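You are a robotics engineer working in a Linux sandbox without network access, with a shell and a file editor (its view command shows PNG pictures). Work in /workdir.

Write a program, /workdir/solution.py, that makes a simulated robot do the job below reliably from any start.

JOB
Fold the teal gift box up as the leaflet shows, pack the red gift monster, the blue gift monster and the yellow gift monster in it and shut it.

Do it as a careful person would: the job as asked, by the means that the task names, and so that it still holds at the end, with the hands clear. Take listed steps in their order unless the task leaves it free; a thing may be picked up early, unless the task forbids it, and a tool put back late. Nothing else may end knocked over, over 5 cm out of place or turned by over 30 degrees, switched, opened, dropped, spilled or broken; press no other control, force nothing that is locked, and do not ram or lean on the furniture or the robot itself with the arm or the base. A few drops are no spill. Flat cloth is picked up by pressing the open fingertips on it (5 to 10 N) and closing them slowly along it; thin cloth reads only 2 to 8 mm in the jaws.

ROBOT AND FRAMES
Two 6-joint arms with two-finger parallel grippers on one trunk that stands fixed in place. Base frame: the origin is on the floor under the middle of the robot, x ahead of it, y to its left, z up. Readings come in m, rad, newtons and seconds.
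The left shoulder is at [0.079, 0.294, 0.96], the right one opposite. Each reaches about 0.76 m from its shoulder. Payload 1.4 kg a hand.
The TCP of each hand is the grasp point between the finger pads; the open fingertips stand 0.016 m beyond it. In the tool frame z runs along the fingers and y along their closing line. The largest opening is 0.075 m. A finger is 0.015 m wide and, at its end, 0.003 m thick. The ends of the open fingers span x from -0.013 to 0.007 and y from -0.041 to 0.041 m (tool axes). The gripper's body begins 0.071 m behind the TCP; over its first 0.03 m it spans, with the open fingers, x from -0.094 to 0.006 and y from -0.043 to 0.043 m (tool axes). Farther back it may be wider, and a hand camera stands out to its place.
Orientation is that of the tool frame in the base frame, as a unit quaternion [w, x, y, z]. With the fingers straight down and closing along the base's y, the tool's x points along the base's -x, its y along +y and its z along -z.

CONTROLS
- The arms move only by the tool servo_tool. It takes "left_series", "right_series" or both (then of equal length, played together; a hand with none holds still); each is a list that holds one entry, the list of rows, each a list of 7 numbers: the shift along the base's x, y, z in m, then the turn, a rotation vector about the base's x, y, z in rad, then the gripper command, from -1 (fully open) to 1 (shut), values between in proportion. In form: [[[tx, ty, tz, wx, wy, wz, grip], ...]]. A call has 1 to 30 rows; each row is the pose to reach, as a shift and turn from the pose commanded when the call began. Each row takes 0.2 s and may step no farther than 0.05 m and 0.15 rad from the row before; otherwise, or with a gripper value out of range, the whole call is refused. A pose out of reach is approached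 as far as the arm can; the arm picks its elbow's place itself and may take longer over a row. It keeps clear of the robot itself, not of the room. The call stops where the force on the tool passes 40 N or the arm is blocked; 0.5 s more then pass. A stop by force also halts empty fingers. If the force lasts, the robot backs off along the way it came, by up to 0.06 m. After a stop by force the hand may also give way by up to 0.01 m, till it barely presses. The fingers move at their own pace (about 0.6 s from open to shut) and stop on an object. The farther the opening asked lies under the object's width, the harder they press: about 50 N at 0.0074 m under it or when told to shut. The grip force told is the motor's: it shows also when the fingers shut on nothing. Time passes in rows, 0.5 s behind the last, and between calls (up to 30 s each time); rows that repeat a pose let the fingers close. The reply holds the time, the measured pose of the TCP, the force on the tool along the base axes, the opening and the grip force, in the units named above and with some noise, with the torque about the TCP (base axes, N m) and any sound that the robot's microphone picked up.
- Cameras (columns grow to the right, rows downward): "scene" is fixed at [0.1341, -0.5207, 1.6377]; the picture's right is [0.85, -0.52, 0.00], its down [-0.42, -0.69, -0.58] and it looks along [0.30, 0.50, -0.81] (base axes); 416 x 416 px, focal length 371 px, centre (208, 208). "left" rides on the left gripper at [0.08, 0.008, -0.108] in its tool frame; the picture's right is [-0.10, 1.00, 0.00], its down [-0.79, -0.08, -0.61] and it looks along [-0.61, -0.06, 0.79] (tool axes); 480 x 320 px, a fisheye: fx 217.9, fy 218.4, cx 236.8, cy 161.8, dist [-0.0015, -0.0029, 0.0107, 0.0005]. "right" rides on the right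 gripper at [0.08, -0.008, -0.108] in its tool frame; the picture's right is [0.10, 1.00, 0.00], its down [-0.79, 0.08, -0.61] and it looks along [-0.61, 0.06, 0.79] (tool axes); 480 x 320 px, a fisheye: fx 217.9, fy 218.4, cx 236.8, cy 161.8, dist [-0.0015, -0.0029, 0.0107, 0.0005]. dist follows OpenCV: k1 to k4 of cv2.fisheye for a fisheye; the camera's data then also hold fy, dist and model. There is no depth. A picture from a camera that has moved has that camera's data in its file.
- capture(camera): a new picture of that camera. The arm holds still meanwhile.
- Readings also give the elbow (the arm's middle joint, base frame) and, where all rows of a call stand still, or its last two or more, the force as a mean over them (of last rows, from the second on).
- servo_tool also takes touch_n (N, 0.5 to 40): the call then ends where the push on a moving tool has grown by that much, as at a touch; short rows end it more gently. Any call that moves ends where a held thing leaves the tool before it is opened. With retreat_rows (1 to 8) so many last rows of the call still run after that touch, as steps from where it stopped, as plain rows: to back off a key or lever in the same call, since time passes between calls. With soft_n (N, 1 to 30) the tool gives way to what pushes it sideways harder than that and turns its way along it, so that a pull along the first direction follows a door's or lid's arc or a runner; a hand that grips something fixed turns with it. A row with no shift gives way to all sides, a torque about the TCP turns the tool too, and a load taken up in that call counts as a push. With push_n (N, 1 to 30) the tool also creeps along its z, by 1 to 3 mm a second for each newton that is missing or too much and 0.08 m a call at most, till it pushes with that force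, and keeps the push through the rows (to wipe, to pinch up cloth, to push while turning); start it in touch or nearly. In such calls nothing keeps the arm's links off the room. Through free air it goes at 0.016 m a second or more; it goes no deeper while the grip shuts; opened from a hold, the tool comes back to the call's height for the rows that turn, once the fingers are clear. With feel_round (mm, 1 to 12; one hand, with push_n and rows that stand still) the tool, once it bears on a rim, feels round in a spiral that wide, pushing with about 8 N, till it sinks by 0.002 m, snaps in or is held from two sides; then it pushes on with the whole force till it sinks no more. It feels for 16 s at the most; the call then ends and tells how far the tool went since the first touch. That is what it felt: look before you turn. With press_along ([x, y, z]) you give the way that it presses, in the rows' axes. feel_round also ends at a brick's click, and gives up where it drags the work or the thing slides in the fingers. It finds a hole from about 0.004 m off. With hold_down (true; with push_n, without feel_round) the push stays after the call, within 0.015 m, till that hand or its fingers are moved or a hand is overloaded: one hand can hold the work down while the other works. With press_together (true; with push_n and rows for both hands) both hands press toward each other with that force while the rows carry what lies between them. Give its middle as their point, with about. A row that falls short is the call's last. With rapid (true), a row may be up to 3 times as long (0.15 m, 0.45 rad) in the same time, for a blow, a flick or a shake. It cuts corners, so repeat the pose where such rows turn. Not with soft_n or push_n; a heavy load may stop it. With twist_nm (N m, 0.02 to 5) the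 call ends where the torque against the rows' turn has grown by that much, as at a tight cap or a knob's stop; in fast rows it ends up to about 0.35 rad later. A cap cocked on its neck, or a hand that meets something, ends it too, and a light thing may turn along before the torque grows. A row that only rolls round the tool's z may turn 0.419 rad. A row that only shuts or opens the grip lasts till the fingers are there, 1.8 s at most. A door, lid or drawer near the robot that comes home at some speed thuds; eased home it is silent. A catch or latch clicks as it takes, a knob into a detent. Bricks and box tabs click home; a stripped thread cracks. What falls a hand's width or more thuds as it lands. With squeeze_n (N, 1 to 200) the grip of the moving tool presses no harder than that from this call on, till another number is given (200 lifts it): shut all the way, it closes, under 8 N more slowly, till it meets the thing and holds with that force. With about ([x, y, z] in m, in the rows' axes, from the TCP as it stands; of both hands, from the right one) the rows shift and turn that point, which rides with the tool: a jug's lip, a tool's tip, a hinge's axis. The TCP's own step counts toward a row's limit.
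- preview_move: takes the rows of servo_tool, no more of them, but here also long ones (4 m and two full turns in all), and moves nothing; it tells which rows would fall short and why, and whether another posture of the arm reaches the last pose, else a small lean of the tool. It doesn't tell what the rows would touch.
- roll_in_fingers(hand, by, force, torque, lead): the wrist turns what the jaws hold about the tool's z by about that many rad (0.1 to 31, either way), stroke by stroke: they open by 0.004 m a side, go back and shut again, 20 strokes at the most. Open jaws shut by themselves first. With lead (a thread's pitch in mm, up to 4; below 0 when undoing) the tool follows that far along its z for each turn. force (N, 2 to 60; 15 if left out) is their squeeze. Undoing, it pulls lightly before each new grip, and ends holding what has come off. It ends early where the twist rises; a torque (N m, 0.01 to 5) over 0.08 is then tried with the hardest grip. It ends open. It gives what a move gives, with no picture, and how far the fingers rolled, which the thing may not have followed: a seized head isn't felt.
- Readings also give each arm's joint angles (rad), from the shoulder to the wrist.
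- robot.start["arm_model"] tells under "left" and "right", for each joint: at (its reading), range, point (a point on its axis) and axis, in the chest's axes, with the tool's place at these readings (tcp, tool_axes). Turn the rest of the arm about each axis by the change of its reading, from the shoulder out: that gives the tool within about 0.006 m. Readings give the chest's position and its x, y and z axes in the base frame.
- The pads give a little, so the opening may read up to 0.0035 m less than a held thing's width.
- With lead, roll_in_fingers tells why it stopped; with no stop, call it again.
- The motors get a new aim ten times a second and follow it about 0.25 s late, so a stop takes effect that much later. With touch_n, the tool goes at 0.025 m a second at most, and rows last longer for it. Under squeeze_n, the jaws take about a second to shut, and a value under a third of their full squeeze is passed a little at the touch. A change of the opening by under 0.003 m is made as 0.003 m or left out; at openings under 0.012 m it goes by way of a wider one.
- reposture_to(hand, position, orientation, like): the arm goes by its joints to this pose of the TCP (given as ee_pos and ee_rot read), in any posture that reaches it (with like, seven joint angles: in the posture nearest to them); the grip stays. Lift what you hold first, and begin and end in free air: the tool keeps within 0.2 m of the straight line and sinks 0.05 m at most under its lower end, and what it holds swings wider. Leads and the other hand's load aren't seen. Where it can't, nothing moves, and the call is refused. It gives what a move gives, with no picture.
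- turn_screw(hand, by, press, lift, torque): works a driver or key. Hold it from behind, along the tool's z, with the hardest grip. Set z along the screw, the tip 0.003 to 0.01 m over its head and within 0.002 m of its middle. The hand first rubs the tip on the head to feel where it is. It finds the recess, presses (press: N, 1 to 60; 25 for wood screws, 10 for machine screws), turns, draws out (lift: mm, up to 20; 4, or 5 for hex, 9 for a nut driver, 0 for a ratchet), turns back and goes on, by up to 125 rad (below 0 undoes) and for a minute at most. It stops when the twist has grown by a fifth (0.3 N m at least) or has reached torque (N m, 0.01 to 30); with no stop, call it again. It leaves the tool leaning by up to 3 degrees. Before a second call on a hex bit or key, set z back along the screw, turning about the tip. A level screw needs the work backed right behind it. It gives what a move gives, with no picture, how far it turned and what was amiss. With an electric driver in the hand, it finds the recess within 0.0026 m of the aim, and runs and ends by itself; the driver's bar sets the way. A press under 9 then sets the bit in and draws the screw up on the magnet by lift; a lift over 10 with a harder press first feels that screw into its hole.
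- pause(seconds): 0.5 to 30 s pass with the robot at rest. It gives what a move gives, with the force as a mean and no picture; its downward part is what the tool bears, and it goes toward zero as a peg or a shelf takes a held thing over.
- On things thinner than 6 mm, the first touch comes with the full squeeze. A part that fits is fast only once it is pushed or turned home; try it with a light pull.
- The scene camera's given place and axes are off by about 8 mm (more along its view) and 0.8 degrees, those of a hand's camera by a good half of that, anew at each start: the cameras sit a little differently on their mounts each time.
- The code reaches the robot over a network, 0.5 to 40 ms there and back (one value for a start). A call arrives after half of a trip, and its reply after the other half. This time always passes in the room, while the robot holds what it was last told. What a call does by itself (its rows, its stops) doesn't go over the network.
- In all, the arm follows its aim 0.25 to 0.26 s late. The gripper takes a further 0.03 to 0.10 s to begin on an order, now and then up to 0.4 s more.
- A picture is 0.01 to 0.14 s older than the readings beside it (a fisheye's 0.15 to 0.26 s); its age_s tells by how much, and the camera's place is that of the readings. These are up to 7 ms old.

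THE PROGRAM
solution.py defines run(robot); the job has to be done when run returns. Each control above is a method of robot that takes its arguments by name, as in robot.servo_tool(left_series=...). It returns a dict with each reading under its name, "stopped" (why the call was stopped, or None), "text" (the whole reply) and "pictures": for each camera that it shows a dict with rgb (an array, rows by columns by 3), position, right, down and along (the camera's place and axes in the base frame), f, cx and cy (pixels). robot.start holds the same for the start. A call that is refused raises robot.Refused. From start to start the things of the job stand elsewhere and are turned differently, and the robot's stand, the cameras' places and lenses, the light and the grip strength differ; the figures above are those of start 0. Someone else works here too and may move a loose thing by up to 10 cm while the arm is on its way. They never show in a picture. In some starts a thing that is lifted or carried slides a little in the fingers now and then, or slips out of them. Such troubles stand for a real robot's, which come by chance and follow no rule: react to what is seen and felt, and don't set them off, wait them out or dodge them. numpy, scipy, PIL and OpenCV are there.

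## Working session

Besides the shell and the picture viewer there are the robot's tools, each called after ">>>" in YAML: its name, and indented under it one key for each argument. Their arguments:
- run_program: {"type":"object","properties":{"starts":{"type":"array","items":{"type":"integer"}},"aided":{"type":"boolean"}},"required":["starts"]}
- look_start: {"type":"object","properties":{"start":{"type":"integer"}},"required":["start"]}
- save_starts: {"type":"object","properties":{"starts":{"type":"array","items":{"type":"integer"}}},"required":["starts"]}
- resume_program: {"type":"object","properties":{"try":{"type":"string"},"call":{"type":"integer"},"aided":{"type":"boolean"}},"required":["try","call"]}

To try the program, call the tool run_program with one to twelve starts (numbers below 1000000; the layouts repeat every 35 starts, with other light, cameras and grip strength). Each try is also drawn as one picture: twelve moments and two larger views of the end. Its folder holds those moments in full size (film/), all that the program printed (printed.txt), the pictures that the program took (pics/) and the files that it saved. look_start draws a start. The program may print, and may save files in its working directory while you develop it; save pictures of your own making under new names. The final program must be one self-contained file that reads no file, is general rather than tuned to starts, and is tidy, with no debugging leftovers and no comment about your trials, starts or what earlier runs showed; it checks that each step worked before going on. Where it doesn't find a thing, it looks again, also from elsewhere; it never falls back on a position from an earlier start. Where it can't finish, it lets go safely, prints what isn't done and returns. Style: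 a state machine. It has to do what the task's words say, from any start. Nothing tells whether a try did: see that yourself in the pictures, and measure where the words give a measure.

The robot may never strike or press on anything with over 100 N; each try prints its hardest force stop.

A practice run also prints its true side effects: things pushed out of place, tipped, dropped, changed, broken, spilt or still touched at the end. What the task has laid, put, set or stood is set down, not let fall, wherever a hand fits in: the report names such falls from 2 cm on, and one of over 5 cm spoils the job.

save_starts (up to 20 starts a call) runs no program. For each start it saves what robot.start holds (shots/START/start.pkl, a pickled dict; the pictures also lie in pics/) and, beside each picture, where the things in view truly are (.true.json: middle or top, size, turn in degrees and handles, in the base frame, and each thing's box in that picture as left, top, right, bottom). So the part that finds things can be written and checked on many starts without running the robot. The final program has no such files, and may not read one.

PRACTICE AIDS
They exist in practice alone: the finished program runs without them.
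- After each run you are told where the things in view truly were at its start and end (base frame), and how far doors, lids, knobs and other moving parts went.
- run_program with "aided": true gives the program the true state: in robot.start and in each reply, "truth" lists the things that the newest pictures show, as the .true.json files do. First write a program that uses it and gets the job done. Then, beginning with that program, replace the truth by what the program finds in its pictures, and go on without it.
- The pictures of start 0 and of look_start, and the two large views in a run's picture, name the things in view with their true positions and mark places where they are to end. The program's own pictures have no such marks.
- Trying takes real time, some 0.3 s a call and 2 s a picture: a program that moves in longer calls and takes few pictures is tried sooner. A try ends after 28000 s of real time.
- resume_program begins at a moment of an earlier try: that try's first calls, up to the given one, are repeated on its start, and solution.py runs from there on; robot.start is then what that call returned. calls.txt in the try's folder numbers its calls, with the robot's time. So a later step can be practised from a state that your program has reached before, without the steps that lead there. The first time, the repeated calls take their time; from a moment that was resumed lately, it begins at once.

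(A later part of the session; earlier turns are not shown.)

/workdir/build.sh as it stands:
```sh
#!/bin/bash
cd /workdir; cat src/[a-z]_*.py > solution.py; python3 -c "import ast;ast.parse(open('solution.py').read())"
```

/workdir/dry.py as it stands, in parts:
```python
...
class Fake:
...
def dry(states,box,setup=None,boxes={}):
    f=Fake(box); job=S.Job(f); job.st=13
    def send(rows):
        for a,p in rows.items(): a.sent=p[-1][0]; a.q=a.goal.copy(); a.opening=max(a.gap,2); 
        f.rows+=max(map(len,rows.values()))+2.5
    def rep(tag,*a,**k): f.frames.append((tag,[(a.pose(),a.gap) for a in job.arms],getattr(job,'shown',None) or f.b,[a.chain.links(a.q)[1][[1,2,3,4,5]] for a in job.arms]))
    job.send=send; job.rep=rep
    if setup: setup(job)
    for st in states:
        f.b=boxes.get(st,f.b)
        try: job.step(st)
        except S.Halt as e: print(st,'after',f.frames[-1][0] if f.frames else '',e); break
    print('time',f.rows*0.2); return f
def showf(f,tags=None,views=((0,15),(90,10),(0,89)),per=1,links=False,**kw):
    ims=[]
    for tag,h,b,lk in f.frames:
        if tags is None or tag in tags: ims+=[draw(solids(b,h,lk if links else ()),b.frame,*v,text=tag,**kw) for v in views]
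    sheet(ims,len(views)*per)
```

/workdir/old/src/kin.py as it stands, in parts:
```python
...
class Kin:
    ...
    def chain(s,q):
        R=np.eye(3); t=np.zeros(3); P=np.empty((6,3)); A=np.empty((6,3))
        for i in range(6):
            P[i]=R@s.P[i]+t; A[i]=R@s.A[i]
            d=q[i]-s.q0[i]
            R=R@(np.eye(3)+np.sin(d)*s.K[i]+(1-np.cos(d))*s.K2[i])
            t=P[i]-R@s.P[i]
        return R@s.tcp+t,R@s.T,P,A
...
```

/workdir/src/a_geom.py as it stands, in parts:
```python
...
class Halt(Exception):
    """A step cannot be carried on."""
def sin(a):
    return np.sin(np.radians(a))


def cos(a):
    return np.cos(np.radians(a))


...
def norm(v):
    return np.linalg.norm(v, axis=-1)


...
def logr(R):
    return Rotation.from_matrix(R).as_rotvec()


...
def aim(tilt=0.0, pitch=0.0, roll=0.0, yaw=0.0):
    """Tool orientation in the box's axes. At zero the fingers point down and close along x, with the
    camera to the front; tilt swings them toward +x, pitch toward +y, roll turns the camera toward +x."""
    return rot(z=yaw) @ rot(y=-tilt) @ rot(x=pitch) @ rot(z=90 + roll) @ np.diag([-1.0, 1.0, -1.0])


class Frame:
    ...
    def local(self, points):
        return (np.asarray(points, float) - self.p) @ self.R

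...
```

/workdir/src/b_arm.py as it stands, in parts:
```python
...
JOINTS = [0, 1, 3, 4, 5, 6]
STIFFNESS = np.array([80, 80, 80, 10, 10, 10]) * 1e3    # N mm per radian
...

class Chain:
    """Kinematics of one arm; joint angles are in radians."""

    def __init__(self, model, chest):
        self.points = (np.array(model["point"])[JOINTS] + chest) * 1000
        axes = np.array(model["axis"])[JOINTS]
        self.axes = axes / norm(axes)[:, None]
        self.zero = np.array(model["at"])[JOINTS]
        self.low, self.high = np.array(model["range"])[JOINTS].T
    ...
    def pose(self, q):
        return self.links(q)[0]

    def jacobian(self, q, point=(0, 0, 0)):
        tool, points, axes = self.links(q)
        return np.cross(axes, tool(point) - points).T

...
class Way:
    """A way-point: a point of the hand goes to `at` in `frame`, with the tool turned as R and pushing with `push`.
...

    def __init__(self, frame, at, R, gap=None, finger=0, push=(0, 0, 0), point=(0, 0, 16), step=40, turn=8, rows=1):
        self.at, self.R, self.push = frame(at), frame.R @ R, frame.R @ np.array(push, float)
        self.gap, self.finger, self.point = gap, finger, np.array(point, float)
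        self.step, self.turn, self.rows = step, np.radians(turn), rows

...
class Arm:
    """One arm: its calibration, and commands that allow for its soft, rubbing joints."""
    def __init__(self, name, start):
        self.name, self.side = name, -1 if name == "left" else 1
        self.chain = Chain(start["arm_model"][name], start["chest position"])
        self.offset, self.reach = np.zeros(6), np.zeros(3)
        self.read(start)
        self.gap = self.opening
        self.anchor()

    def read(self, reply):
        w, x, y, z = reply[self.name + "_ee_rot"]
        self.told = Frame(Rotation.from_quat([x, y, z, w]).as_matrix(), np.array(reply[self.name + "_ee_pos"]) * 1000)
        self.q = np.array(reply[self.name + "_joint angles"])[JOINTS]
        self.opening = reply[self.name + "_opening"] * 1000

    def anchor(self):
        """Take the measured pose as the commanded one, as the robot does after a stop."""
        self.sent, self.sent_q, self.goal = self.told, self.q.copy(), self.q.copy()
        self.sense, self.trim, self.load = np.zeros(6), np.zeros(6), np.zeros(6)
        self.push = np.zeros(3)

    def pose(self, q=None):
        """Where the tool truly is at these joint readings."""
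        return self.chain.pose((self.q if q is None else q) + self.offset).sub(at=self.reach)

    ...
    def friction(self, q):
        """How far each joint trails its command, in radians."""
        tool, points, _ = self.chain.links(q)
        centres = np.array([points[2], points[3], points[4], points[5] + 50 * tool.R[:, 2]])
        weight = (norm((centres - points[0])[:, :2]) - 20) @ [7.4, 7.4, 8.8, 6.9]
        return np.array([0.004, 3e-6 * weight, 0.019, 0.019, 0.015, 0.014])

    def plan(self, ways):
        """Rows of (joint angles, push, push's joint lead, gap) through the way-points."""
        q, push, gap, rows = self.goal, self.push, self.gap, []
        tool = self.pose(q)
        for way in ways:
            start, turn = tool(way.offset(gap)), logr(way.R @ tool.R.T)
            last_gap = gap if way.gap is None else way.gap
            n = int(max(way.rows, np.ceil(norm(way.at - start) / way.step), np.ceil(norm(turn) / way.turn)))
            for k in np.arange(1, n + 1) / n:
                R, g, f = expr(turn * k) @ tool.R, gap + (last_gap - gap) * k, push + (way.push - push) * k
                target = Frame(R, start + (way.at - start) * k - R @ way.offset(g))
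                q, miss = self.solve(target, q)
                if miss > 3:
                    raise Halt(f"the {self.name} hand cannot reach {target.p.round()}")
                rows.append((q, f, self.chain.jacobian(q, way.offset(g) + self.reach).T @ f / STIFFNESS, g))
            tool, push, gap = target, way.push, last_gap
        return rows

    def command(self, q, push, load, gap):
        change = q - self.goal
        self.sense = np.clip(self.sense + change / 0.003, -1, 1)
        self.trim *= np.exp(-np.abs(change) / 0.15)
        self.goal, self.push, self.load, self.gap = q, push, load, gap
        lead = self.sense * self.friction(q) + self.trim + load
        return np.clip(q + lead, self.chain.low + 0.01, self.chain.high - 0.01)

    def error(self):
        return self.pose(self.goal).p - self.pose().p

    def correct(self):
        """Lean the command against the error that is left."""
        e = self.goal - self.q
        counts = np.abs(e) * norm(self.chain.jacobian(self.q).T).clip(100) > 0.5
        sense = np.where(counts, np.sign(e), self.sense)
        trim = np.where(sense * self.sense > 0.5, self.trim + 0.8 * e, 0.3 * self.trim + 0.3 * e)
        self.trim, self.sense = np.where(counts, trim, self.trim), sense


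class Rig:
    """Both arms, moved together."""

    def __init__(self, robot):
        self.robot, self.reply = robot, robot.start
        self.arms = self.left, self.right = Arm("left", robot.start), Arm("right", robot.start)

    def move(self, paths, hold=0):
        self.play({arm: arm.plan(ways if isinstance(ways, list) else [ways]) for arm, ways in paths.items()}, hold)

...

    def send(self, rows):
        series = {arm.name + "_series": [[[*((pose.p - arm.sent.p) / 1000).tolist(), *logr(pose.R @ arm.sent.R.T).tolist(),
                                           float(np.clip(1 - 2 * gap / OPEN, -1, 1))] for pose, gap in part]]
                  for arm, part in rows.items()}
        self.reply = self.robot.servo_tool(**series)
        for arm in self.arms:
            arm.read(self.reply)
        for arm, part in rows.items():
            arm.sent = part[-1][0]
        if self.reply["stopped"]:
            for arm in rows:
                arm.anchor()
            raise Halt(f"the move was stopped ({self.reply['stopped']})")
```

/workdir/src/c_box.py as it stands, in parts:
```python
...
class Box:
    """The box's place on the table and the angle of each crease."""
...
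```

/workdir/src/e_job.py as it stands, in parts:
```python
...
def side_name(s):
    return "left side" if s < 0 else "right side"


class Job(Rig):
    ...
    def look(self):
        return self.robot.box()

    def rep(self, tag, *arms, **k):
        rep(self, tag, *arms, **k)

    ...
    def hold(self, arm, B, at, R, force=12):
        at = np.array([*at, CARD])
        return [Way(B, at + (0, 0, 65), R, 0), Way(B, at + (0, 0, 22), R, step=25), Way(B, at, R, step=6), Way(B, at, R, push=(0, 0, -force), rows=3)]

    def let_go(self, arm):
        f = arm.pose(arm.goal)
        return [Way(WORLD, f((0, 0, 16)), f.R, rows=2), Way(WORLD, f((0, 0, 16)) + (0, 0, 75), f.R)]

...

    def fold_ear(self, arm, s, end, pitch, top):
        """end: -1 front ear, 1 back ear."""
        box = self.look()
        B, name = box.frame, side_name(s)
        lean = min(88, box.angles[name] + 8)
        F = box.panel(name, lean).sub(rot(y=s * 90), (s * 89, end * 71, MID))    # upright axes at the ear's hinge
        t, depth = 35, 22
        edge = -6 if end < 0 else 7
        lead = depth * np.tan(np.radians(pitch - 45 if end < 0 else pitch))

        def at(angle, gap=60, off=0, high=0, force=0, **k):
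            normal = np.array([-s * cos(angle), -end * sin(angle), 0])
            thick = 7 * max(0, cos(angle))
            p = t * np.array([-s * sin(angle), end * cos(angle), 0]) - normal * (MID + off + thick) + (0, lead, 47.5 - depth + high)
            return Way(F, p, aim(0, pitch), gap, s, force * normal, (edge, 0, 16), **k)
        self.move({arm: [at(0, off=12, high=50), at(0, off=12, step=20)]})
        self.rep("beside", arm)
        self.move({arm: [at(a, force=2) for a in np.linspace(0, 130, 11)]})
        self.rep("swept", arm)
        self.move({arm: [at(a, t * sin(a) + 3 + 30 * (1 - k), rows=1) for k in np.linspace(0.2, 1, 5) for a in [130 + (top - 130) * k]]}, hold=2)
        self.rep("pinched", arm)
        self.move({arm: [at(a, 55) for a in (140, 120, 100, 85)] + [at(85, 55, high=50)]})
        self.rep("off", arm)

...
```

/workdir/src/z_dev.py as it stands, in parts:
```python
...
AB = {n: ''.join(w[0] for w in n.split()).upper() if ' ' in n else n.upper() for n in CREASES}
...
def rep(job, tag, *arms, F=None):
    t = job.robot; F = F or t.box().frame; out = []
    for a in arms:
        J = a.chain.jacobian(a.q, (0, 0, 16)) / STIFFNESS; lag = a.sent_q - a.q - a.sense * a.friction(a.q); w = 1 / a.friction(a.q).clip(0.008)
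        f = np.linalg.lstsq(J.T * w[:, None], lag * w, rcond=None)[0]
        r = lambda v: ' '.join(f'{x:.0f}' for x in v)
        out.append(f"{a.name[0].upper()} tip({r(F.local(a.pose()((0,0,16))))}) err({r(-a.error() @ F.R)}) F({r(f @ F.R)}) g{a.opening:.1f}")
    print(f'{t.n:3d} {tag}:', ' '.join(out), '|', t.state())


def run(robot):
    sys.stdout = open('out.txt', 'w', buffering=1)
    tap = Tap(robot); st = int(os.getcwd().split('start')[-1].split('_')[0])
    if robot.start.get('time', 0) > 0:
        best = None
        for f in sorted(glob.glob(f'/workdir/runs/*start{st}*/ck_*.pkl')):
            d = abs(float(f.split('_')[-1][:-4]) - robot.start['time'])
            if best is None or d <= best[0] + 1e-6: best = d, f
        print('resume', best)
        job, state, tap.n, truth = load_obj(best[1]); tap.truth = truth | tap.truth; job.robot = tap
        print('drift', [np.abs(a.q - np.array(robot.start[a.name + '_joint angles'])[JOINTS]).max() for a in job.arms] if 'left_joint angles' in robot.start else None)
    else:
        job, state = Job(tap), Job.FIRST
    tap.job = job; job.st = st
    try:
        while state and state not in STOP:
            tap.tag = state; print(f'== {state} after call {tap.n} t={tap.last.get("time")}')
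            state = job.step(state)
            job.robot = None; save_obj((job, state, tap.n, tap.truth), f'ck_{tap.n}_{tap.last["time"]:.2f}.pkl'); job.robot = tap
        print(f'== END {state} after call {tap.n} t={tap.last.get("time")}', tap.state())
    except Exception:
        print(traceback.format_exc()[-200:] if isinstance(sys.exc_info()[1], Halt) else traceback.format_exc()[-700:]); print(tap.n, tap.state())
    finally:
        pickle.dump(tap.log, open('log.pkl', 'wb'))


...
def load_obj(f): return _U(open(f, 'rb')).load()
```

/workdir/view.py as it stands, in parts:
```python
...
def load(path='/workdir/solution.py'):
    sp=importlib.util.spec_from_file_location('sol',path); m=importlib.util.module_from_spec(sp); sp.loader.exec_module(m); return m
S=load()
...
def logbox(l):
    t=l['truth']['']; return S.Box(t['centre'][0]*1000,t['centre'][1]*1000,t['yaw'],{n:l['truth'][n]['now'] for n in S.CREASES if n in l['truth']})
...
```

```bash
cd /workdir; python3 - <<'EOF'
import re
s=open('src/b_arm.py').read()
s=s.replace('''                if miss > 3:
                    raise Halt(f"the {self.name} hand cannot reach {target.p.round()}")
''','''                if miss > 3:
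                    raise Halt(f"the {self.name} hand cannot reach {target.p.round()}")
                if meets_trunk(target):
                    raise Halt(f"the {self.name} hand would meet the trunk at {target.p.round()}")
''')
s=s.replace('''class Chain:''','''def meets_trunk(tool):
    x, _, z = tool([(80, 0, -115), (0, 0, 0), (-20, 35, -90), (-20, -35, -90), (-44, 0, -170)]).T
    return np.any((x < 193) & (z < 884))


class Chain:''')
s=s.replace('''        if self.reply["stopped"]:
            for arm in rows:
                arm.anchor()
            raise Halt(f"the move was stopped ({self.reply['stopped']})")''','''        trouble = self.reply["stopped"] or next((key for key in self.reply if " hand " in key), None)
        if trouble:
            for arm in rows:
                arm.anchor()
            raise Halt(f"the move was cut short ({trouble})")''')
open('src/b_arm.py','w').write(s)
s=open('src/e_job.py').read()
i=s.index('    def fold_ear')
s=s[:i]+'''    def fold_ear(self, arm, s, end, tilt, pitch):
        """end: -1 front ear, 1 back ear."""
        box = self.look()
        B, depth = box.frame, 22
        R, edge = aim(-s * tilt, pitch), -6 if end < 0 else 7
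        lead = depth * np.tan(np.radians(pitch - 45 if end < 0 else pitch))

        def at(inward, along, lean, gap, high=0, force=(0, 0), **k):
            p = np.array([s * (89 + 47.5 * cos(lean) - inward - depth * sin(tilt)), end * (71 + along) + lead, 49 * sin(lean) - depth + high])
            return Way(B, p, R, gap, s, (-s * force[0], end * force[1], 0), (edge, 0, 16), **k)
        start = box.angles[side_name(s)]
        self.move({arm: [at(-22, 24, start, 50, 50), at(-22, 24, start, 50, step=20)]})
        self.rep("beside", arm)
        self.move({arm: [at(-10, 24, start, 50), at(0, 26, 86, 50, force=(2, 0)), at(13, 26, 88, 50, force=(2, -1)), at(28, 18, 88, 50, force=(1, -2)),
                         at(36, 0, 85, 50, force=(0, -2)), at(33, -14, 80, 45, force=(0, -2)), at(26, -26, 75, 34, force=(0, -2))]})
        self.rep("swept", arm)
        self.move({arm: [at(15, -34, 90 - tilt, 20, rows=2), at(4.5, -38, 90 - tilt, 2, rows=3)]}, hold=2)
        self.rep("pinched", arm)
        self.move({arm: [at(25, -34, 75, 40, rows=2), at(38, -15, 75, 50, rows=2), at(38, 2, 75, 50), at(38, 8, 75, 50, 50)]})
        self.rep("off", arm)

    def left_ears(self):
        L, R = self.arms
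        B = self.look().frame
        self.move({R: self.hold(R, B, (25, 0), aim(-35, 15)), L: Way(B, (-130, -90, 85), aim(15, 5))})
        self.fold_ear(L, -1, -1, 15, 5)
        self.fold_ear(L, -1, 1, 15, 8)
        self.move({R: self.let_go(R)})
        return "right_ears"

    def right_ears(self):
        L, R = self.arms
        B = self.look().frame
        self.move({R: Way(B, (140, -80, 100), aim(-22, 5)), L: self.hold(L, B, (-25, 0), aim(35, 15))})
        self.fold_ear(R, 1, -1, 20, 5)
        self.fold_ear(R, 1, 1, 22, 33)
        self.move({L: self.let_go(L), R: Way(B, (170, -60, 120), aim(-30, 25))})
        return None
'''
open('src/e_job.py','w').write(s)
EOF
./build.sh; cat > tmp/t.py <<'EOF'
import sys; sys.path.insert(0,'/workdir')
from dry import *
for y in (215,154):
    b=S.Box(408,y,-82,{'left side':75,'right side':75})
    f=dry(['left_ears','right_ears'],b)
showf(f,['swept'],views=((0,10),(90,10)),per=1,scale=0.9,size=(400,260))
EOF
python3 tmp/t.py
```

```text
left_ears after  the left hand would meet the trunk at [268. 343. 774.]
time 4.5
left_ears after  the left hand would meet the trunk at [268. 282. 774.]
time 4.3Traceback (most recent call last):
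  File "/workdir/tmp/t.py", line 6, in <module>
    showf(f,['swept'],views=((0,10),(90,10)),per=1,scale=0.9,size=(400,260))
    ~~~~~^^^^^^^^^^^^^^^^^^^^^^^^^^^^^^^^^^^^^^^^^^^^^^^^^^^^^^^^^^^^^^^^^^^
  File "/workdir/dry.py", line 27, in showf
    sheet(ims,len(views)*per)
    ~~~~~^^^^^^^^^^^^^^^^^^^^
  File "/workdir/view.py", line 47, in sheet
    cv2.imwrite(path,np.vstack([np.hstack(ims[i:i+n]) for i in range(0,len(ims),n)])[...,::-1])
                     ~~~~~~~~~^^^^^^^^^^^^^^^^^^^^^^^^^^^^^^^^^^^^^^^^^^^^^^^^^^^^^^
    return _nx.concatenate(arrs, 0, dtype=dtype, casting=casting)
           ~~~~~~~~~~~~~~~^^^^^^^^^^^^^^^^^^^^^^^^^^^^^^^^^^^^^^^
ValueError: need at least one array to concatenate
```

```bash
cd /workdir; sed -i 's/B, depth = box.frame, 22/B, depth = box.frame, 19/; s/self.fold_ear(L, -1, -1, 15, 5)/self.fold_ear(L, -1, -1, 14, -3)/; s/self.fold_ear(R, 1, -1, 20, 5)/self.fold_ear(R, 1, -1, 18, -3)/' src/e_job.py; ./build.sh; python3 tmp/t.py
```

```text
time 42.0
time 41.2
```

View /workdir/tmp/a.png

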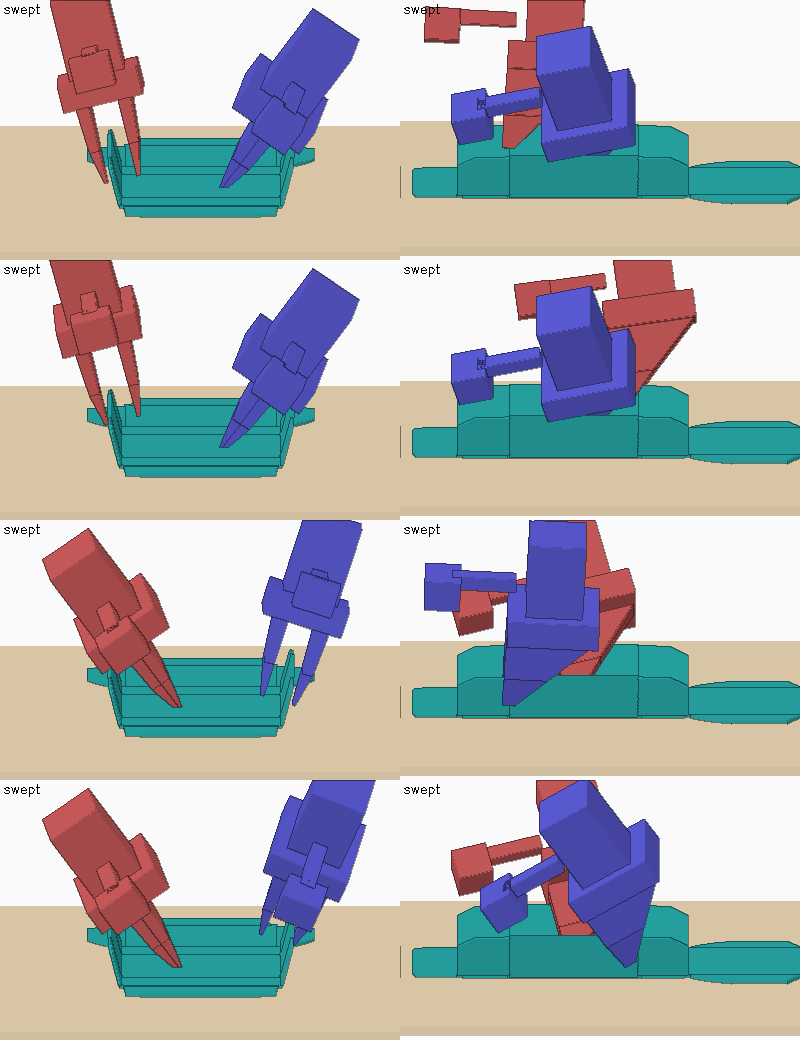

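>>> resume_program:
  try: "021_start13"
  call: 30
  aided: true

```text
start 13: the program ran to its end; ended at 109 s after 20 calls; force stops 0; side effects: none; picture: runs/025_start13/film.png
truly, at the start (base frame, m): teal gift box middle [0.441, 0.059, 0.741], turned -70.0 degrees; gift monster middle [0.573, -0.158, 0.76], turned -166.0 degrees; teal gift box inside top [0.442, 0.059, 0.743], turned -70.0 degrees; gift monster middle [0.593, -0.237, 0.759], turned -166.0 degrees; gift monster middle [0.613, -0.314, 0.76], turned -166.0 degrees; teal gift box inner wall middle [0.296, 0.005, 0.741], turned to -0.0 degrees (shut 90.0, open 0.0); teal gift box wall top middle [0.322, 0.015, 0.741], turned to -0.0 degrees (shut 90.0, open 0.0); teal gift box left front ear middle [0.308, 0.131, 0.741], turned to -0.0 degrees (shut 90.0, open 0.0); teal gift box front wall middle [0.348, 0.025, 0.741], turned to -0.0 degrees (shut 90.0, open 0.0); teal gift box right front ear middle [0.386, -0.082, 0.741], turned to -0.0 degrees (shut 90.0, open 0.0); teal gift box left side middle [0.401, 0.165, 0.741], turned to 0.0 degrees (shut 90.0, open 0.0); teal gift box right side middle [0.48, -0.048, 0.741], turned to 0.0 degrees (shut 90.0, open 0.0); gift tray middle [0.593, -0.236, 0.745], turned -166.0 degrees; teal gift box left back ear middle [0.494, 0.199, 0.741], turned to 0.0 degrees (shut 90.0, open 0.0); teal gift box back wall middle [0.533, 0.093, 0.741], turned to -0.0 degrees (shut 90.0, open 0.0); teal gift box right back ear middle [0.572, -0.014, 0.741], turned to 0.0 degrees (shut 90.0, open 0.0)
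truly, at the end (base frame, m): teal gift box middle [0.427, 0.156, 0.741], turned -77.0 degrees; gift monster middle [0.573, -0.158, 0.76], turned -166.0 degrees; teal gift box inside top [0.429, 0.156, 0.743], turned -77.0 degrees; gift monster middle [0.593, -0.237, 0.759], turned -166.0 degrees; gift monster middle [0.613, -0.314, 0.76], turned -166.0 degrees; teal gift box left side middle [0.406, 0.249, 0.765], turned to 74.7 degrees (shut 90.0, open 0.0); teal gift box right front ear middle [0.351, 0.041, 0.765], turned to 1.3 degrees (shut 90.0, open 0.0); teal gift box front wall middle [0.331, 0.134, 0.742], turned to 0.5 degrees (shut 90.0, open 0.0); teal gift box left front ear middle [0.309, 0.226, 0.765], turned to 1.4 degrees (shut 90.0, open 0.0); teal gift box right side middle [0.449, 0.063, 0.765], turned to 75.0 degrees (shut 90.0, open 0.0); teal gift box left back ear middle [0.502, 0.27, 0.765], turned to 1.6 degrees (shut 90.0, open 0.0); teal gift box back wall middle [0.524, 0.178, 0.741], turned to 0.0 degrees (shut 90.0, open 0.0); teal gift box wall top middle [0.304, 0.128, 0.742], turned to -0.0 degrees (shut 90.0, open 0.0); teal gift box right back ear middle [0.543, 0.089, 0.766], turned to 9.6 degrees (shut 90.0, open 0.0); teal gift box inner wall middle [0.277, 0.121, 0.743], turned to 1.0 degrees (shut 90.0, open 0.0); teal gift box lid middle [0.615, 0.198, 0.742], turned to 0.0 degrees (shut 90.0, open 0.0)
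truly, parts that move: teal gift box inner wall turns from 90 (shut) to 0 (open) degrees: -0 at the start, -0 to 1.1 on the way, 1 at the end; teal gift box wall top turns from 90 (shut) to 0 (open) degrees: -0 at the start, -0 to 0.9 on the way, -0 at the end; teal gift box left front ear turns from 90 (shut) to 0 (open) degrees: -0 at the start, -7 to 17.6 on the way, 1.4 at the end; teal gift box front wall turns from 90 (shut) to 0 (open) degrees: -0 at the start, -1.3 to 0.5 on the way, 0.5 at the end; teal gift box right front ear turns from 90 (shut) to 0 (open) degrees: -0 at the start, -6 to 17.3 on the way, 1.3 at the end; teal gift box left side turns from 90 (shut) to 0 (open) degrees: 0 at the start, 0 to 99.4 on the way, 74.7 at the end; teal gift box right side turns from 90 (shut) to 0 (open) degrees: 0 at the start, 0 to 97.8 on the way, 75 at the end; teal gift box left back ear turns from 90 (shut) to 0 (open) degrees: 0 at the start, -7 to 1.6 on the way, 1.6 at the end
```

```bash
cd /workdir; cat runs/$(ls runs | tail -1)/out.txt
```

```text
resume (0.0, '/workdir/runs/021_start13/ck_30_66.40.pkl')
drift [np.float64(0.0), np.float64(0.0)]
== left_ears after call 30 t=66.4
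 32 beside: L tip(-143 -127 22) err(1 -5 -0) F(-0 1 2) g50.2 | box [409 154 741] -81 t0 LS=74 LFE=-7 LBE=-7 RS=75 RFE=-6 RBE=-6
 33 swept: L tip(-97 -125 27) err(-11 -39 3) F(2 7 -2) g34.0 | box [418 154 742] -83 t0 LS=99 LFE=18 LBE=-7 RS=75 RFE=-6 RBE=-6
 34 pinched: L tip(-97 -89 28) err(-5 -16 -0) F(1 2 -0) g2.6 | box [418 154 741] -83 t0 LS=93 LFE=7 LBE=-7 RS=75 RFE=-6 RBE=-6
 35 off: L tip(-85 -110 69) err(-3 7 -4) F(0 -1 3) g50.2 | box [418 153 741] -83 t0 LS=77 LBE=-7 RS=75 RFE=-6 RBE=-6
 36 beside: L tip(-142 101 34) err(-1 -3 11) F(2 2 -7) g49.8 | box [418 153 741] -83 t0 LS=66 LBE=-7 RS=75 RFE=-6 RBE=-6
 37 swept: L tip(-88 32 19) err(-1 -22 -6) F(-0 0 1) g34.0 | box [417 153 741] -83 t0 LS=75 RS=75 RFE=-6 RBE=-6
 38 pinched: L tip(-100 37 23) err(-6 -5 -6) F(1 0 2) g3.0 | box [418 153 741] -83 t0 LS=77 RS=75 RFE=-6 RBE=-6
 39 off: L tip(-85 93 74) err(-2 4 2) F(-0 -1 2) g50.5 | box [418 153 741] -83 t0 LS=75 RS=75 RFE=-6 RBE=-6
== right_ears after call 40 t=88.0
 42 beside: R tip(146 -127 19) err(4 -5 -2) F(-1 0 -1) g50.2 | box [418 152 741] -83 t0 LS=75 RS=75 RFE=-6 RBE=-6
 43 swept: R tip(97 -116 23) err(14 -32 -0) F(-2 6 -2) g34.0 | box [425 153 742] -81 t0 LS=75 RS=98 RFE=17 RBE=-6
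 44 pinched: R tip(97 -88 23) err(5 -16 -5) F(-0 2 -1) g1.7 | box [425 153 741] -81 t0 LS=75 RS=85 RFE=4 RBE=-6
 45 off: R tip(84 -109 71) err(6 6 -0) F(-2 -1 1) g50.5 | box [425 153 741] -81 t0 LS=75 RS=78 RBE=-6
 46 beside: R tip(139 106 13) err(1 -7 -10) F(0 0 1) g50.5 | box [425 153 741] -81 t0 LS=75 RS=75 RBE=-6
 47 swept: R tip(103 80 25) err(19 12 -0) F(-3 -3 -1) g34.0 | box [423 151 741] -82 t0 LS=75 RS=95 RBE=21
 48 pinched: R tip(103 56 27) err(8 1 -3) F(-1 0 -1) g1.7 | box [423 151 741] -82 t0 LS=75 RS=76 RBE=10
 49 off: R tip(101 90 68) err(10 2 -5) F(-2 1 -1) g50.5 | box [428 157 741] -77 t0 LS=75 RS=82 RBE=10
== END None after call 50 t=109.3 box [427 156 741] -77 t0 LS=75 RS=75 RBE=10
```

```bash
cd /workdir; python3 - <<'EOF'
s=open('src/b_arm.py').read()
a=s.index('    def command(self'); b=s.index('    def error(self')
s=s[:a]+'''    def command(self, q, push, load, gap):
        change = q - self.goal
        self.sense = np.clip(self.sense + change / 0.003, -1, 1)
        self.trim *= np.exp(-np.abs(change) / 0.15)
        self.goal, self.push, self.load, self.gap = q, push, load, gap
        return self.lead(q)

    def lead(self, q):
        return np.clip(q + self.sense * self.friction(q) + self.trim + self.load, self.chain.low + 0.01, self.chain.high - 0.01)

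    def force(self, lag):
        """The push of the fingertips that this lag of the joints amounts to."""
        weights = 1 / self.friction(self.q).clip(0.008)
        J = (self.chain.jacobian(self.q, (0, 0, 16)) / STIFFNESS * weights).T
        return np.linalg.lstsq(J, lag * weights, rcond=None)[0]

    def observe(self, limit):
        """Take what the joints trail by, beyond their friction, into the next commands."""
        lag, rub, moved = self.sent_q - self.q - self.load, self.friction(self.q), self.q - self.before
        self.trim = np.where(np.abs(moved) > 0.002, lag - np.sign(moved) * rub, np.clip(self.trim, lag - rub, lag + rub))
        self.trim *= min(1, limit / max(norm(self.force(self.trim)), 0.01))

    def follow(self, q, push, load, gap):
        self.goal, self.push, self.load, self.gap = q, push, load, gap
        self.sense = np.clip((q - self.q) / 0.003, -1, 1)
        return self.lead(q)

'''+s[b:]
a=s.index('    def correct(self'); b=s.index('class Rig')
s=s[:a].rstrip()+'\n\n\n'+s[b:]
a=s.index('    def move(self'); b=s.index('    def send(self')
s=s[:a]+'''    def plans(self, paths):
        """The arms' rows, of one length."""
        plans = {arm: arm.plan(ways if isinstance(ways, list) else [ways]) or [(arm.goal, arm.push, arm.load, arm.gap)]
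                 for arm, ways in paths.items()}
        return [{arm: plan[min(i, len(plan) - 1)] for arm, plan in plans.items()} for i in range(max(map(len, plans.values())))]

    def move(self, paths, hold=0):
        """Go through the way-points at one go."""
        steps = self.plans(paths)
        self.play([{arm: (arm.command(*row), row[3]) for arm, row in step.items()} for step in steps + steps[-1:] * hold])

    def track(self, paths, limit=5):
        """Go row by row, and make up for whatever holds the hands back, up to `limit` newtons."""
        for step in self.plans(paths):
            for arm in step:
                arm.observe(limit)
            self.play([{arm: (arm.follow(*row), row[3]) for arm, row in step.items()}])

    def settle(self, *arms, within=1.5, tries=2, limit=2):
        for _ in range(tries):
            off = {arm: [] for arm in arms if norm(arm.error()) > within}
            if off:
                self.track(off, limit)

    def play(self, steps):
        rows = {arm: [(arm.sent, None)] for arm in steps[0]}
        for step in steps:
            for n in range(1, 40):
                parts = {arm: [arm.chain.pose(arm.sent_q + (q - arm.sent_q) * (j + 1) / n) for j in range(n)]
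                         for arm, (q, _) in step.items()}
                if all(norm(a.p - b.p) < 48 and norm(logr(a.R @ b.R.T)) < 0.146
                       for arm in step for a, b in zip([rows[arm][-1][0]] + parts[arm], parts[arm])):
                    break
            for arm, (q, gap) in step.items():
                rows[arm] += [(pose, gap) for pose in parts[arm]]
                arm.sent_q = q
        for i in range(1, max(map(len, rows.values())), 30):
            self.send({arm: r[i:i + 30] for arm, r in rows.items()})

'''+s[b:]
s=s.replace('''        self.q = np.array(reply[self.name + "_joint angles"])[JOINTS]
''','''        self.before, self.q = self.q, np.array(reply[self.name + "_joint angles"])[JOINTS]
''').replace('''        self.read(start)
''','''        self.q = self.chain.zero
        self.read(start)
''')
s=s.replace("step=40, turn=8, rows=1):","step=40, turn=8, rows=1, stay=0):").replace("self.step, self.turn, self.rows = step, np.radians(turn), rows","self.step, self.turn, self.rows, self.stay = step, np.radians(turn), rows, stay")
s=s.replace('''            tool, push, gap = target''','''            rows += rows[-1:] * way.stay
            tool, push, gap = target''')
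open('src/b_arm.py','w').write(s)
s=open('src/e_job.py').read()
a=s.index('    def fold_ear'); b=s.index('    def left_ears')
s=s[:a]+'''    def fold_ear(self, arm, s, end, tilt, pitch):
        """end: -1 front ear, 1 back ear."""
        box = self.look()
        B, start = box.frame, box.angles[side_name(s)]

        def at(inward, along, z, gap, roll=0, lean=0, **k):
            R = aim(-s * (tilt + lean), pitch, -s * roll * (end < 0))
            return Way(B, (s * (89 - inward), end * (71 + along), z), R, gap, s, **k)
        far = 8 if end < 0 else 0
        self.move({arm: [at(-28, 42, 70, 0, 45, 12, stay=2), at(-28, 42, 15, 0, 45, 12, step=20)]})
        self.rep("beside", arm)
        self.track({arm: [at(-10, 42, 13, 0, 45, 12), at(4, 43, 13, 0, 45, 12), at(16, 42, 13, 0, 45, 12), at(27, 37, 15, 0, 42, 10)]})
        self.rep("begun", arm)
        self.track({arm: [at(36, 28 + far, 22, 15, 30, 6, turn=15), at(38, 16 + far, 28, 35, 15, 2, turn=18), at(37, 4 + far, 30, 50, turn=18),
                          at(33, -10 + far, 30, 50), at(24, -20 + far, 30, 40)]})
        self.rep("swept", arm)
        self.track({arm: [at(12, -27 + far, 30, 26), at(-2, -30 + far, 30, 2)]})
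        self.move({arm: []}, hold=1)
        self.rep("pinched", arm)
        arm.trim *= 0
        self.move({arm: [at(20, -27 + far, 30, 40, rows=2), at(33, -10 + far, 32, 50, rows=2), at(33, 0, 75, 50)]})
        self.rep("off", arm)

'''+s[b:]
s=s.replace("return [Way(B, at + (0, 0, 65), R, 0),","return [Way(B, at + (0, 0, 65), R, 0, stay=1),")
open('src/e_job.py','w').write(s)
s=open('src/z_dev.py').read()
s=s.replace("job, state, tap.n, truth = load_obj(best[1]); tap.truth = truth | tap.truth; job.robot = tap","job, state, tap.n, truth = load_obj(best[1]); tap.truth = truth | tap.truth; job.robot = tap\n        for a in job.arms: a.before = getattr(a, 'before', a.q)")
s=s.replace('''J = a.chain.jacobian(a.q, (0, 0, 16)) / STIFFNESS; lag = a.sent_q - a.q - a.sense * a.friction(a.q); w = 1 / a.friction(a.q).clip(0.008)
        f = np.linalg.lstsq(J.T * w[:, None], lag * w, rcond=None)[0]''','f = a.force(a.sent_q - a.q - a.sense * a.friction(a.q))')
open('src/z_dev.py','w').write(s)
s=open('dry.py').read()
s=s.replace("a.q=a.goal.copy(); ","a.q=a.goal.copy(); a.before=a.q; ")
s=s.replace("job.send=send;","job.send=send\n    for a in job.arms: a.observe=lambda l: None\n   ")
open('dry.py','w').write(s)
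EOF
./build.sh; sed -i "s/\['swept'\]/['begun']/" tmp/t.py; python3 tmp/t.py
```

```text
time 65.4
time 64.60000000000001
```

>>> resume_program:
  try: "021_start13"
  call: 30
  aided: true

```text
start 13: the program ran to its end; ended at 123 s after 45 calls; force stops 0; side effects: gift pack is still touched; picture: runs/026_start13/film.png
truly, at the start (base frame, m): teal gift box middle [0.441, 0.059, 0.741], turned -70.0 degrees; gift monster middle [0.573, -0.158, 0.76], turned -166.0 degrees; teal gift box inside top [0.442, 0.059, 0.743], turned -70.0 degrees; gift monster middle [0.593, -0.237, 0.759], turned -166.0 degrees; gift monster middle [0.613, -0.314, 0.76], turned -166.0 degrees; teal gift box inner wall middle [0.296, 0.005, 0.741], turned to -0.0 degrees (shut 90.0, open 0.0); teal gift box wall top middle [0.322, 0.015, 0.741], turned to -0.0 degrees (shut 90.0, open 0.0); teal gift box left front ear middle [0.308, 0.131, 0.741], turned to -0.0 degrees (shut 90.0, open 0.0); teal gift box front wall middle [0.348, 0.025, 0.741], turned to -0.0 degrees (shut 90.0, open 0.0); teal gift box right front ear middle [0.386, -0.082, 0.741], turned to -0.0 degrees (shut 90.0, open 0.0); teal gift box left side middle [0.401, 0.165, 0.741], turned to 0.0 degrees (shut 90.0, open 0.0); teal gift box right side middle [0.48, -0.048, 0.741], turned to 0.0 degrees (shut 90.0, open 0.0); gift tray middle [0.593, -0.236, 0.745], turned -166.0 degrees; teal gift box left back ear middle [0.494, 0.199, 0.741], turned to 0.0 degrees (shut 90.0, open 0.0); teal gift box back wall middle [0.533, 0.093, 0.741], turned to -0.0 degrees (shut 90.0, open 0.0); teal gift box right back ear middle [0.572, -0.014, 0.741], turned to 0.0 degrees (shut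 90.0, open 0.0)
truly, at the end (base frame, m): teal gift box middle [0.43, 0.163, 0.741], turned -65.0 degrees; gift monster middle [0.573, -0.158, 0.76], turned -166.0 degrees; teal gift box inside top [0.431, 0.163, 0.743], turned -65.0 degrees; gift monster middle [0.593, -0.237, 0.759], turned -166.0 degrees; gift monster middle [0.613, -0.314, 0.76], turned -166.0 degrees; teal gift box right front ear middle [0.375, 0.046, 0.767], turned to 16.8 degrees (shut 90.0, open 0.0); teal gift box left side middle [0.387, 0.256, 0.762], turned to 55.7 degrees (shut 90.0, open 0.0); teal gift box left front ear middle [0.334, 0.205, 0.778], turned to 92.4 degrees (shut 90.0, open 0.0); teal gift box left back ear middle [0.463, 0.266, 0.777], turned to 83.9 degrees (shut 90.0, open 0.0); teal gift box front wall middle [0.34, 0.121, 0.742], turned to 0.2 degrees (shut 90.0, open 0.0); teal gift box right side middle [0.468, 0.079, 0.766], turned to 84.1 degrees (shut 90.0, open 0.0); teal gift box back wall middle [0.519, 0.204, 0.742], turned to 0.1 degrees (shut 90.0, open 0.0); teal gift box wall top middle [0.315, 0.11, 0.742], turned to 0.3 degrees (shut 90.0, open 0.0); teal gift box inner wall middle [0.29, 0.098, 0.742], turned to 0.4 degrees (shut 90.0, open 0.0); teal gift box right back ear middle [0.558, 0.118, 0.766], turned to -5.9 degrees (shut 90.0, open 0.0); teal gift box lid middle [0.604, 0.243, 0.742], turned to -0.1 degrees (shut 90.0, open 0.0)
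truly, parts that move: teal gift box inner wall turns from 90 (shut) to 0 (open) degrees: -0 at the start, -0 to 0.4 on the way, 0.4 at the end; teal gift box wall top turns from 90 (shut) to 0 (open) degrees: -0 at the start, -0 to 5.2 on the way, 0.3 at the end; teal gift box left front ear turns from 90 (shut) to 0 (open) degrees: -0 at the start, -7 to 172 on the way, 92.4 at the end; teal gift box front wall turns from 90 (shut) to 0 (open) degrees: -0 at the start, -7.2 to 0.2 on the way, 0.2 at the end; teal gift box right front ear turns from 90 (shut) to 0 (open) degrees: -0 at the start, -6 to 38.6 on the way, 16.8 at the end; teal gift box left side turns from 90 (shut) to 0 (open) degrees: 0 at the start, 0 to 94.5 on the way, 55.7 at the end; teal gift box right side turns from 90 (shut) to 0 (open) degrees: 0 at the start, 0 to 102.4 on the way, 84.1 at the end; teal gift box left back ear turns from 90 (shut) to 0 (open) degrees: 0 at the start, -7 to 156.3 on the way, 83.9 at the end
```

```bash
cd /workdir; cat runs/$(ls runs | tail -1)/out.txt
```

```text
resume (0.0, '/workdir/runs/021_start13/ck_30_66.40.pkl')
drift [np.float64(0.0), np.float64(0.0)]
== left_ears after call 30 t=66.4
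 32 beside: L tip(-114 -121 17) err(3 -8 2) F(0 1 -2) g0.0 | box [409 155 741] -81 t0 LS=70 LFE=-3 LBE=-7 RS=75 RFE=-6 RBE=-6
 36 begun: L tip(-61 -112 17) err(1 -4 1) F(2 0 -1) g0.0 | box [409 155 741] -81 t0 LS=92 LFE=42 LBE=-7 RS=75 RFE=-6 RBE=-6
 41 swept: L tip(-78 -56 29) err(15 25 4) F(-1 1 2) g40.3 | box [433 147 741] -82 t0 LS=85 LFE=131 LBE=-7 RS=75 RFE=-6 RBE=-6
 44 pinched: L tip(-103 -59 32) err(-1 13 2) F(-1 -2 -1) g5.9 | box [433 147 741] -82 t0 LS=75 LFE=172 LBE=-7 RS=75 RFE=-6 RBE=-6
 45 off: L tip(-90 -90 69) err(1 4 0) F(-0 -1 -1) g50.2 | box [433 147 741] -82 t0 LS=75 LFE=93 LBE=-7 RS=75 RFE=-6 RBE=-6
 46 beside: L tip(-124 110 35) err(-7 -3 20) F(4 3 -10) g0.0 | box [433 147 741] -82 t0 LS=57 LFE=93 LBE=-4 RS=75 RFE=-6 RBE=-6
 50 begun: L tip(-64 104 15) err(2 -1 0) F(1 0 -2) g0.0 | box [433 146 741] -84 t0 LS=84 LFE=93 LBE=54 RS=75 RFE=-6 RBE=-6
 55 swept: L tip(-71 77 31) err(1 6 6) F(1 -3 -1) g40.3 | box [421 151 741] -76 t0 LS=76 LFE=93 LBE=95 RS=75 RFE=-6 RBE=-6
 58 pinched: L tip(-81 37 25) err(-10 -34 -4) F(1 -1 -2) g2.6 | box [413 154 741] -72 t0 LS=63 LFE=92 LBE=156 RS=78 RFE=-6 RBE=-6
 59 off: L tip(-55 105 71) err(-2 4 2) F(0 -1 -1) g50.5 | box [413 154 741] -72 t0 LS=54 LFE=92 LBE=84 RS=78 RFE=-6 RBE=-6
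== right_ears after call 60 t=103.6
 62 beside: R tip(115 -119 11) err(-2 -6 -4) F(1 1 1) g0.0 | box [413 152 741] -71 t0 LS=56 LFE=92 LBE=84 RS=75 RFE=-6 RBE=-6
 66 begun: R tip(62 -110 14) err(0 -2 -1) F(-1 0 -1) g0.0 | box [413 152 741] -71 t0 LS=56 LFE=92 LBE=84 RS=84 RFE=39 RBE=-6
 71 swept: R tip(104 -97 16) err(17 -26 -8) F(-7 6 1) g39.3 | box [420 157 742] -70 t1 FW=-3 WT=2 LS=56 LFE=92 LBE=84 RS=97 RFE=35 RBE=-6
 74 pinched: R tip(90 -75 26) err(1 4 -4) F(-3 4 2) g1.0 | box [430 163 741] -65 t0 LS=56 LFE=92 LBE=84 RS=94 RFE=25 RBE=-6
 75 off: R tip(95 -98 53) err(19 1 -14) F(-4 -0 -1) g49.8 | box [430 163 741] -65 t0 LS=56 LFE=92 LBE=84 RS=86 RFE=17 RBE=-6
^^^^^^^^^^^^^^^^^^^^^^^^^
  File "solution.py", line 193, in plan
    raise Halt(f"the {self.name} hand cannot reach {target.p.round()}")
<run_path>.Halt: the right hand cannot reach [577.  94. 821.]

75 box [430 163 741] -65 t0 LS=56 LFE=92 LBE=84 RS=86 RFE=17 RBE=-6
```

```bash
cd /workdir; cat > lg.py <<'EOF'
import sys; sys.path.insert(0,'/workdir')
from view import *
np.set_printoptions(precision=0,suppress=True,linewidth=200)
def table(run,a0=0,a1=999,which='LR'):
    log=pickle.load(open(f'/workdir/runs/{run}/log.pkl','rb')); st=start(13); arms=[S.Arm(n,st) for n in ('left','right')]
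    r=lambda v:' '.join(f'{x:4.0f}' for x in v)
    for l in log:
        if not a0<=l['n']<=a1: continue
        b=logbox(l); out=[]
        for a in arms:
            d=l['arms'][a.name]; a.read(l['r']); a.offset,a.reach,a.goal,a.sent_q,a.sense=d['offset'],d['reach'],d['goal'],d['sent'],d['sense']
            f=a.force(a.sent_q-a.q-a.sense*a.friction(a.q)); B=b.frame
            if a.name[0].upper() in which: out.append(f"{a.name[0].upper()}({r(B.local(a.pose()((0,0,16))))}) e({r(-a.error()@B.R)}) F({' '.join(f'{x:4.1f}' for x in f@B.R)}) g{a.opening:.0f}")
        print(l['n'],*out,f"| {r(b.place)} t{l['truth']['']['tilt']}",' '.join(f'{S.AB[n]}={v:.0f}' for n,v in b.angles.items() if abs(v)>8))
if __name__=='__main__': table(sys.argv[1],*map(int,sys.argv[2:4]),*sys.argv[4:])
EOF
python3 lg.py 026_start13 31 58; ls runs/026_start13/film
```

```text
31 L(-128  -98   81) e(   1   -7   -4) F(-1.7  0.1  5.0) g0 R(  27   -8    1) e(   1   -6   -2) F( 0.1  0.4 -11.6) g0 |  409  155  -81 t0 LS=74 RS=75
32 L(-114 -121   17) e(   3   -8    2) F( 0.1  0.6 -1.8) g0 R(  26   -9    1) e(   0   -7   -2) F( 0.1  0.6 -12.1) g0 |  409  155  -81 t0 LS=70 RS=75
33 L(-103 -110   11) e(  -4    3   -2) F( 2.9 -0.0 -4.3) g0 R(  27   -8    1) e(   1   -6   -2) F(-0.3  0.7 -12.8) g0 |  409  155  -81 t0 LS=73 RS=75
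34 L( -87 -113    9) e(  -2    1   -4) F( 2.1 -0.5 -1.4) g0 R(  27   -8    1) e(   1   -6   -2) F(-0.3  0.7 -12.8) g0 |  409  155  -81 t0 LS=79 LFE=18 RS=75
35 L( -69 -112   16) e(   4    1    3) F( 1.4 -0.3  0.4) g0 R(  27   -8    1) e(   1   -6   -2) F(-0.3  0.7 -12.8) g0 |  409  155  -81 t0 LS=81 LFE=38 RS=75
36 L( -61 -112   17) e(   1   -4    1) F( 1.6  0.0 -1.2) g0 R(  26   -8    1) e(   1   -7   -2) F(-0.4  0.7 -12.9) g0 |  409  155  -81 t0 LS=92 LFE=42 RS=75
37 L( -76 -121   13) e( -15   -9   -6) F( 5.5  0.1 -2.5) g14 R(  25   -8    2) e(   0   -6   -1) F(-0.5  0.8 -13.3) g0 |  410  154  -81 t0 LS=93 LFE=42 RS=75
38 L( -84 -125   24) e( -13  -22    1) F( 7.5  2.1 -4.1) g35 R(  26   -8    1) e(   3   -4   -2) F(-1.9  1.0 -15.2) g0 |  412  152  -81 t0 LS=93 LFE=41 RS=75
39 L( -99 -121   22) e( -15  -33   -1) F( 6.2  4.8 -0.6) g49 R(  25   -9    2) e(   4   -3   -1) F(-2.7  1.2 -16.3) g0 |  414  151  -80 t0 LS=94 LFE=41 RS=75
40 L(-100 -118   22) e(  -9  -26   -2) F( 5.0  6.6  1.7) g49 R(  25  -10    1) e(  10   11   -2) F(-2.9 -0.6 -15.3) g0 |  431  147  -82 t0 LS=93 LFE=41 RS=75
41 L( -78  -56   29) e(  15   25    4) F(-1.0  0.9  2.0) g40 R(  24  -11    1) e(  10   11   -2) F(-2.8 -0.7 -15.1) g0 |  433  147  -82 t0 LS=85 LFE=131 RS=75
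42 L( -90  -59   32) e(  10   17    5) F(-2.6 -0.3  1.5) g26 R(  24  -11    1) e(  10   11   -2) F(-2.8 -0.7 -15.1) g0 |  433  147  -82 t0 LS=82 LFE=147 RS=75
43 L(-103  -59   32) e(  -1   13    2) F(-1.7 -1.7 -0.5) g6 R(  24  -11    1) e(  10   11   -2) F(-2.8 -0.7 -15.1) g0 |  433  147  -82 t0 LS=75 LFE=172 RS=75
44 L(-103  -59   32) e(  -1   13    2) F(-1.5 -1.8 -1.0) g6 R(  24  -11    1) e(  10   11   -2) F(-2.8 -0.7 -15.1) g0 |  433  147  -82 t0 LS=75 LFE=172 RS=75
45 L( -90  -90   69) e(   1    4    0) F(-0.0 -0.7 -0.7) g50 R(  24  -11    1) e(  10   11   -2) F(-2.8 -0.7 -15.1) g0 |  433  147  -82 t0 LS=75 LFE=93 RS=75
46 L(-124  110   35) e(  -7   -3   20) F( 4.5  3.0 -9.8) g0 R(  24  -11    1) e(  10   11   -2) F(-2.8 -0.7 -15.1) g0 |  433  147  -82 t0 LS=57 LFE=93 RS=75
47 L(-134  111    4) e( -29    1   -9) F( 7.9  2.2 -8.5) g0 R(  24  -11    1) e(   9   11   -2) F(-2.9 -0.7 -15.3) g0 |  433  146  -84 t0 LS=30 LFE=93 RS=75
48 L( -84  115   11) e(   6    3   -2) F( 1.6 -0.4 -0.7) g0 R(  24  -11    1) e(   9   11   -2) F(-2.9 -0.7 -15.3) g0 |  433  146  -84 t0 LS=80 LFE=93 LBE=22 RS=75
49 L( -76  110   12) e(   1   -0   -1) F( 1.6 -0.3 -1.8) g0 R(  24  -11    1) e(   9   11   -2) F(-2.9 -0.6 -15.5) g0 |  433  146  -84 t0 LS=81 LFE=93 LBE=35 RS=75
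50 L( -64  104   15) e(   2   -1    0) F( 1.2  0.0 -1.7) g0 R(  24  -11    1) e(   9   11   -2) F(-2.9 -0.6 -15.5) g0 |  433  146  -84 t0 LS=84 LFE=93 LBE=54 RS=75
51 L( -63  100   22) e(   1    3    2) F( 1.1 -0.3 -3.5) g15 R(  24  -11    1) e(   9   11   -2) F(-2.9 -0.6 -15.5) g0 |  433  146  -84 t0 LS=80 LFE=93 LBE=68 RS=75
52 L( -70   83   24) e(   2   -2    1) F( 0.6 -0.2 -3.3) g35 R(  24  -11    1) e(   9   11   -2) F(-2.9 -0.6 -15.5) g0 |  433  146  -84 t0 LS=74 LFE=93 LBE=87 RS=75
53 L( -77   83   25) e(   1    7    1) F( 0.0 -1.4 -1.9) g50 R(  24  -11    1) e(   8   10   -2) F(-2.6 -0.6 -15.1) g0 |  431  147  -83 t0 LS=70 LFE=93 LBE=90 RS=74
54 L( -75   80   27) e(   1   12    3) F(-0.1 -2.6 -2.1) g50 R(  25  -11    1) e(   8    8   -2) F(-2.6 -0.3 -15.4) g0 |  428  149  -81 t0 LS=72 LFE=93 LBE=92 RS=74
55 L( -71   77   31) e(   1    6    6) F( 0.8 -3.4 -0.8) g40 R(  24   -9    2) e(   5    5   -1) F(-2.1  0.2 -15.4) g0 |  421  151  -76 t0 LS=76 LFE=93 LBE=95 RS=75
56 L( -70   74   30) e(  -0    1    3) F( 0.0 -4.9 -0.7) g26 R(  25   -9    1) e(   3    1   -2) F(-1.4  0.4 -14.8) g0 |  415  154  -73 t0 LS=83 LFE=92 LBE=100 RS=78
57 L( -74   62   27) e(  -3  -11   -2) F( 0.4 -3.8 -0.6) g3 R(  26   -9    1) e(   3    0   -2) F(-1.5  0.6 -15.1) g0 |  413  154  -72 t0 LS=82 LFE=92 LBE=143 RS=78
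58 L( -81   37   25) e( -10  -34   -4) F( 1.3 -1.2 -1.5) g3 R(  26   -9    1) e(   3    0   -2) F(-1.5  0.6 -15.1) g0 |  413  154  -72 t0 LS=63 LFE=92 LBE=156 RS=78
00_65s.png
01_73s.png
02_78s.png
03_84s.png
04_89s.png
05_95s.png
06_95s.png
07_102s.png
08_110s.png
09_116s.png
10_123s.png
11_123s.png
```

```bash
cd /workdir; sed -n 32,50p runs/026_start13/calls.txt | cut -c1-60; ls runs/026_start13; python3 -c "
import cv2,numpy as np
ims=[cv2.imread('runs/026_start13/film/'+f) for f in ('01_73s.png','02_78s.png','04_89s.png','09_116s.png')]
print(ims[0].shape)
cv2.imwrite('tmp/a.png',np.vstack([np.hstack(ims[:2]),np.hstack(ims[2:])]))"
```

```text
32 73.0 s servo_tool
33 73.7 s servo_tool
34 74.5 s servo_tool
35 75.2 s servo_tool
36 76.0 s servo_tool
37 76.9 s servo_tool
38 78.0 s servo_tool
39 79.0 s servo_tool
40 79.8 s servo_tool
41 81.1 s servo_tool
42 82.0 s servo_tool
43 82.9 s servo_tool
44 83.8 s servo_tool
45 85.6 s servo_tool
46 88.3 s servo_tool
47 89.1 s servo_tool
48 90.0 s servo_tool
49 90.8 s servo_tool
50 91.7 s servo_tool
calls.txt
ck_60_103.60.pkl
film
film.png
log.pkl
out.txt
printed.txt
solution.py
(400, 640, 3)
```

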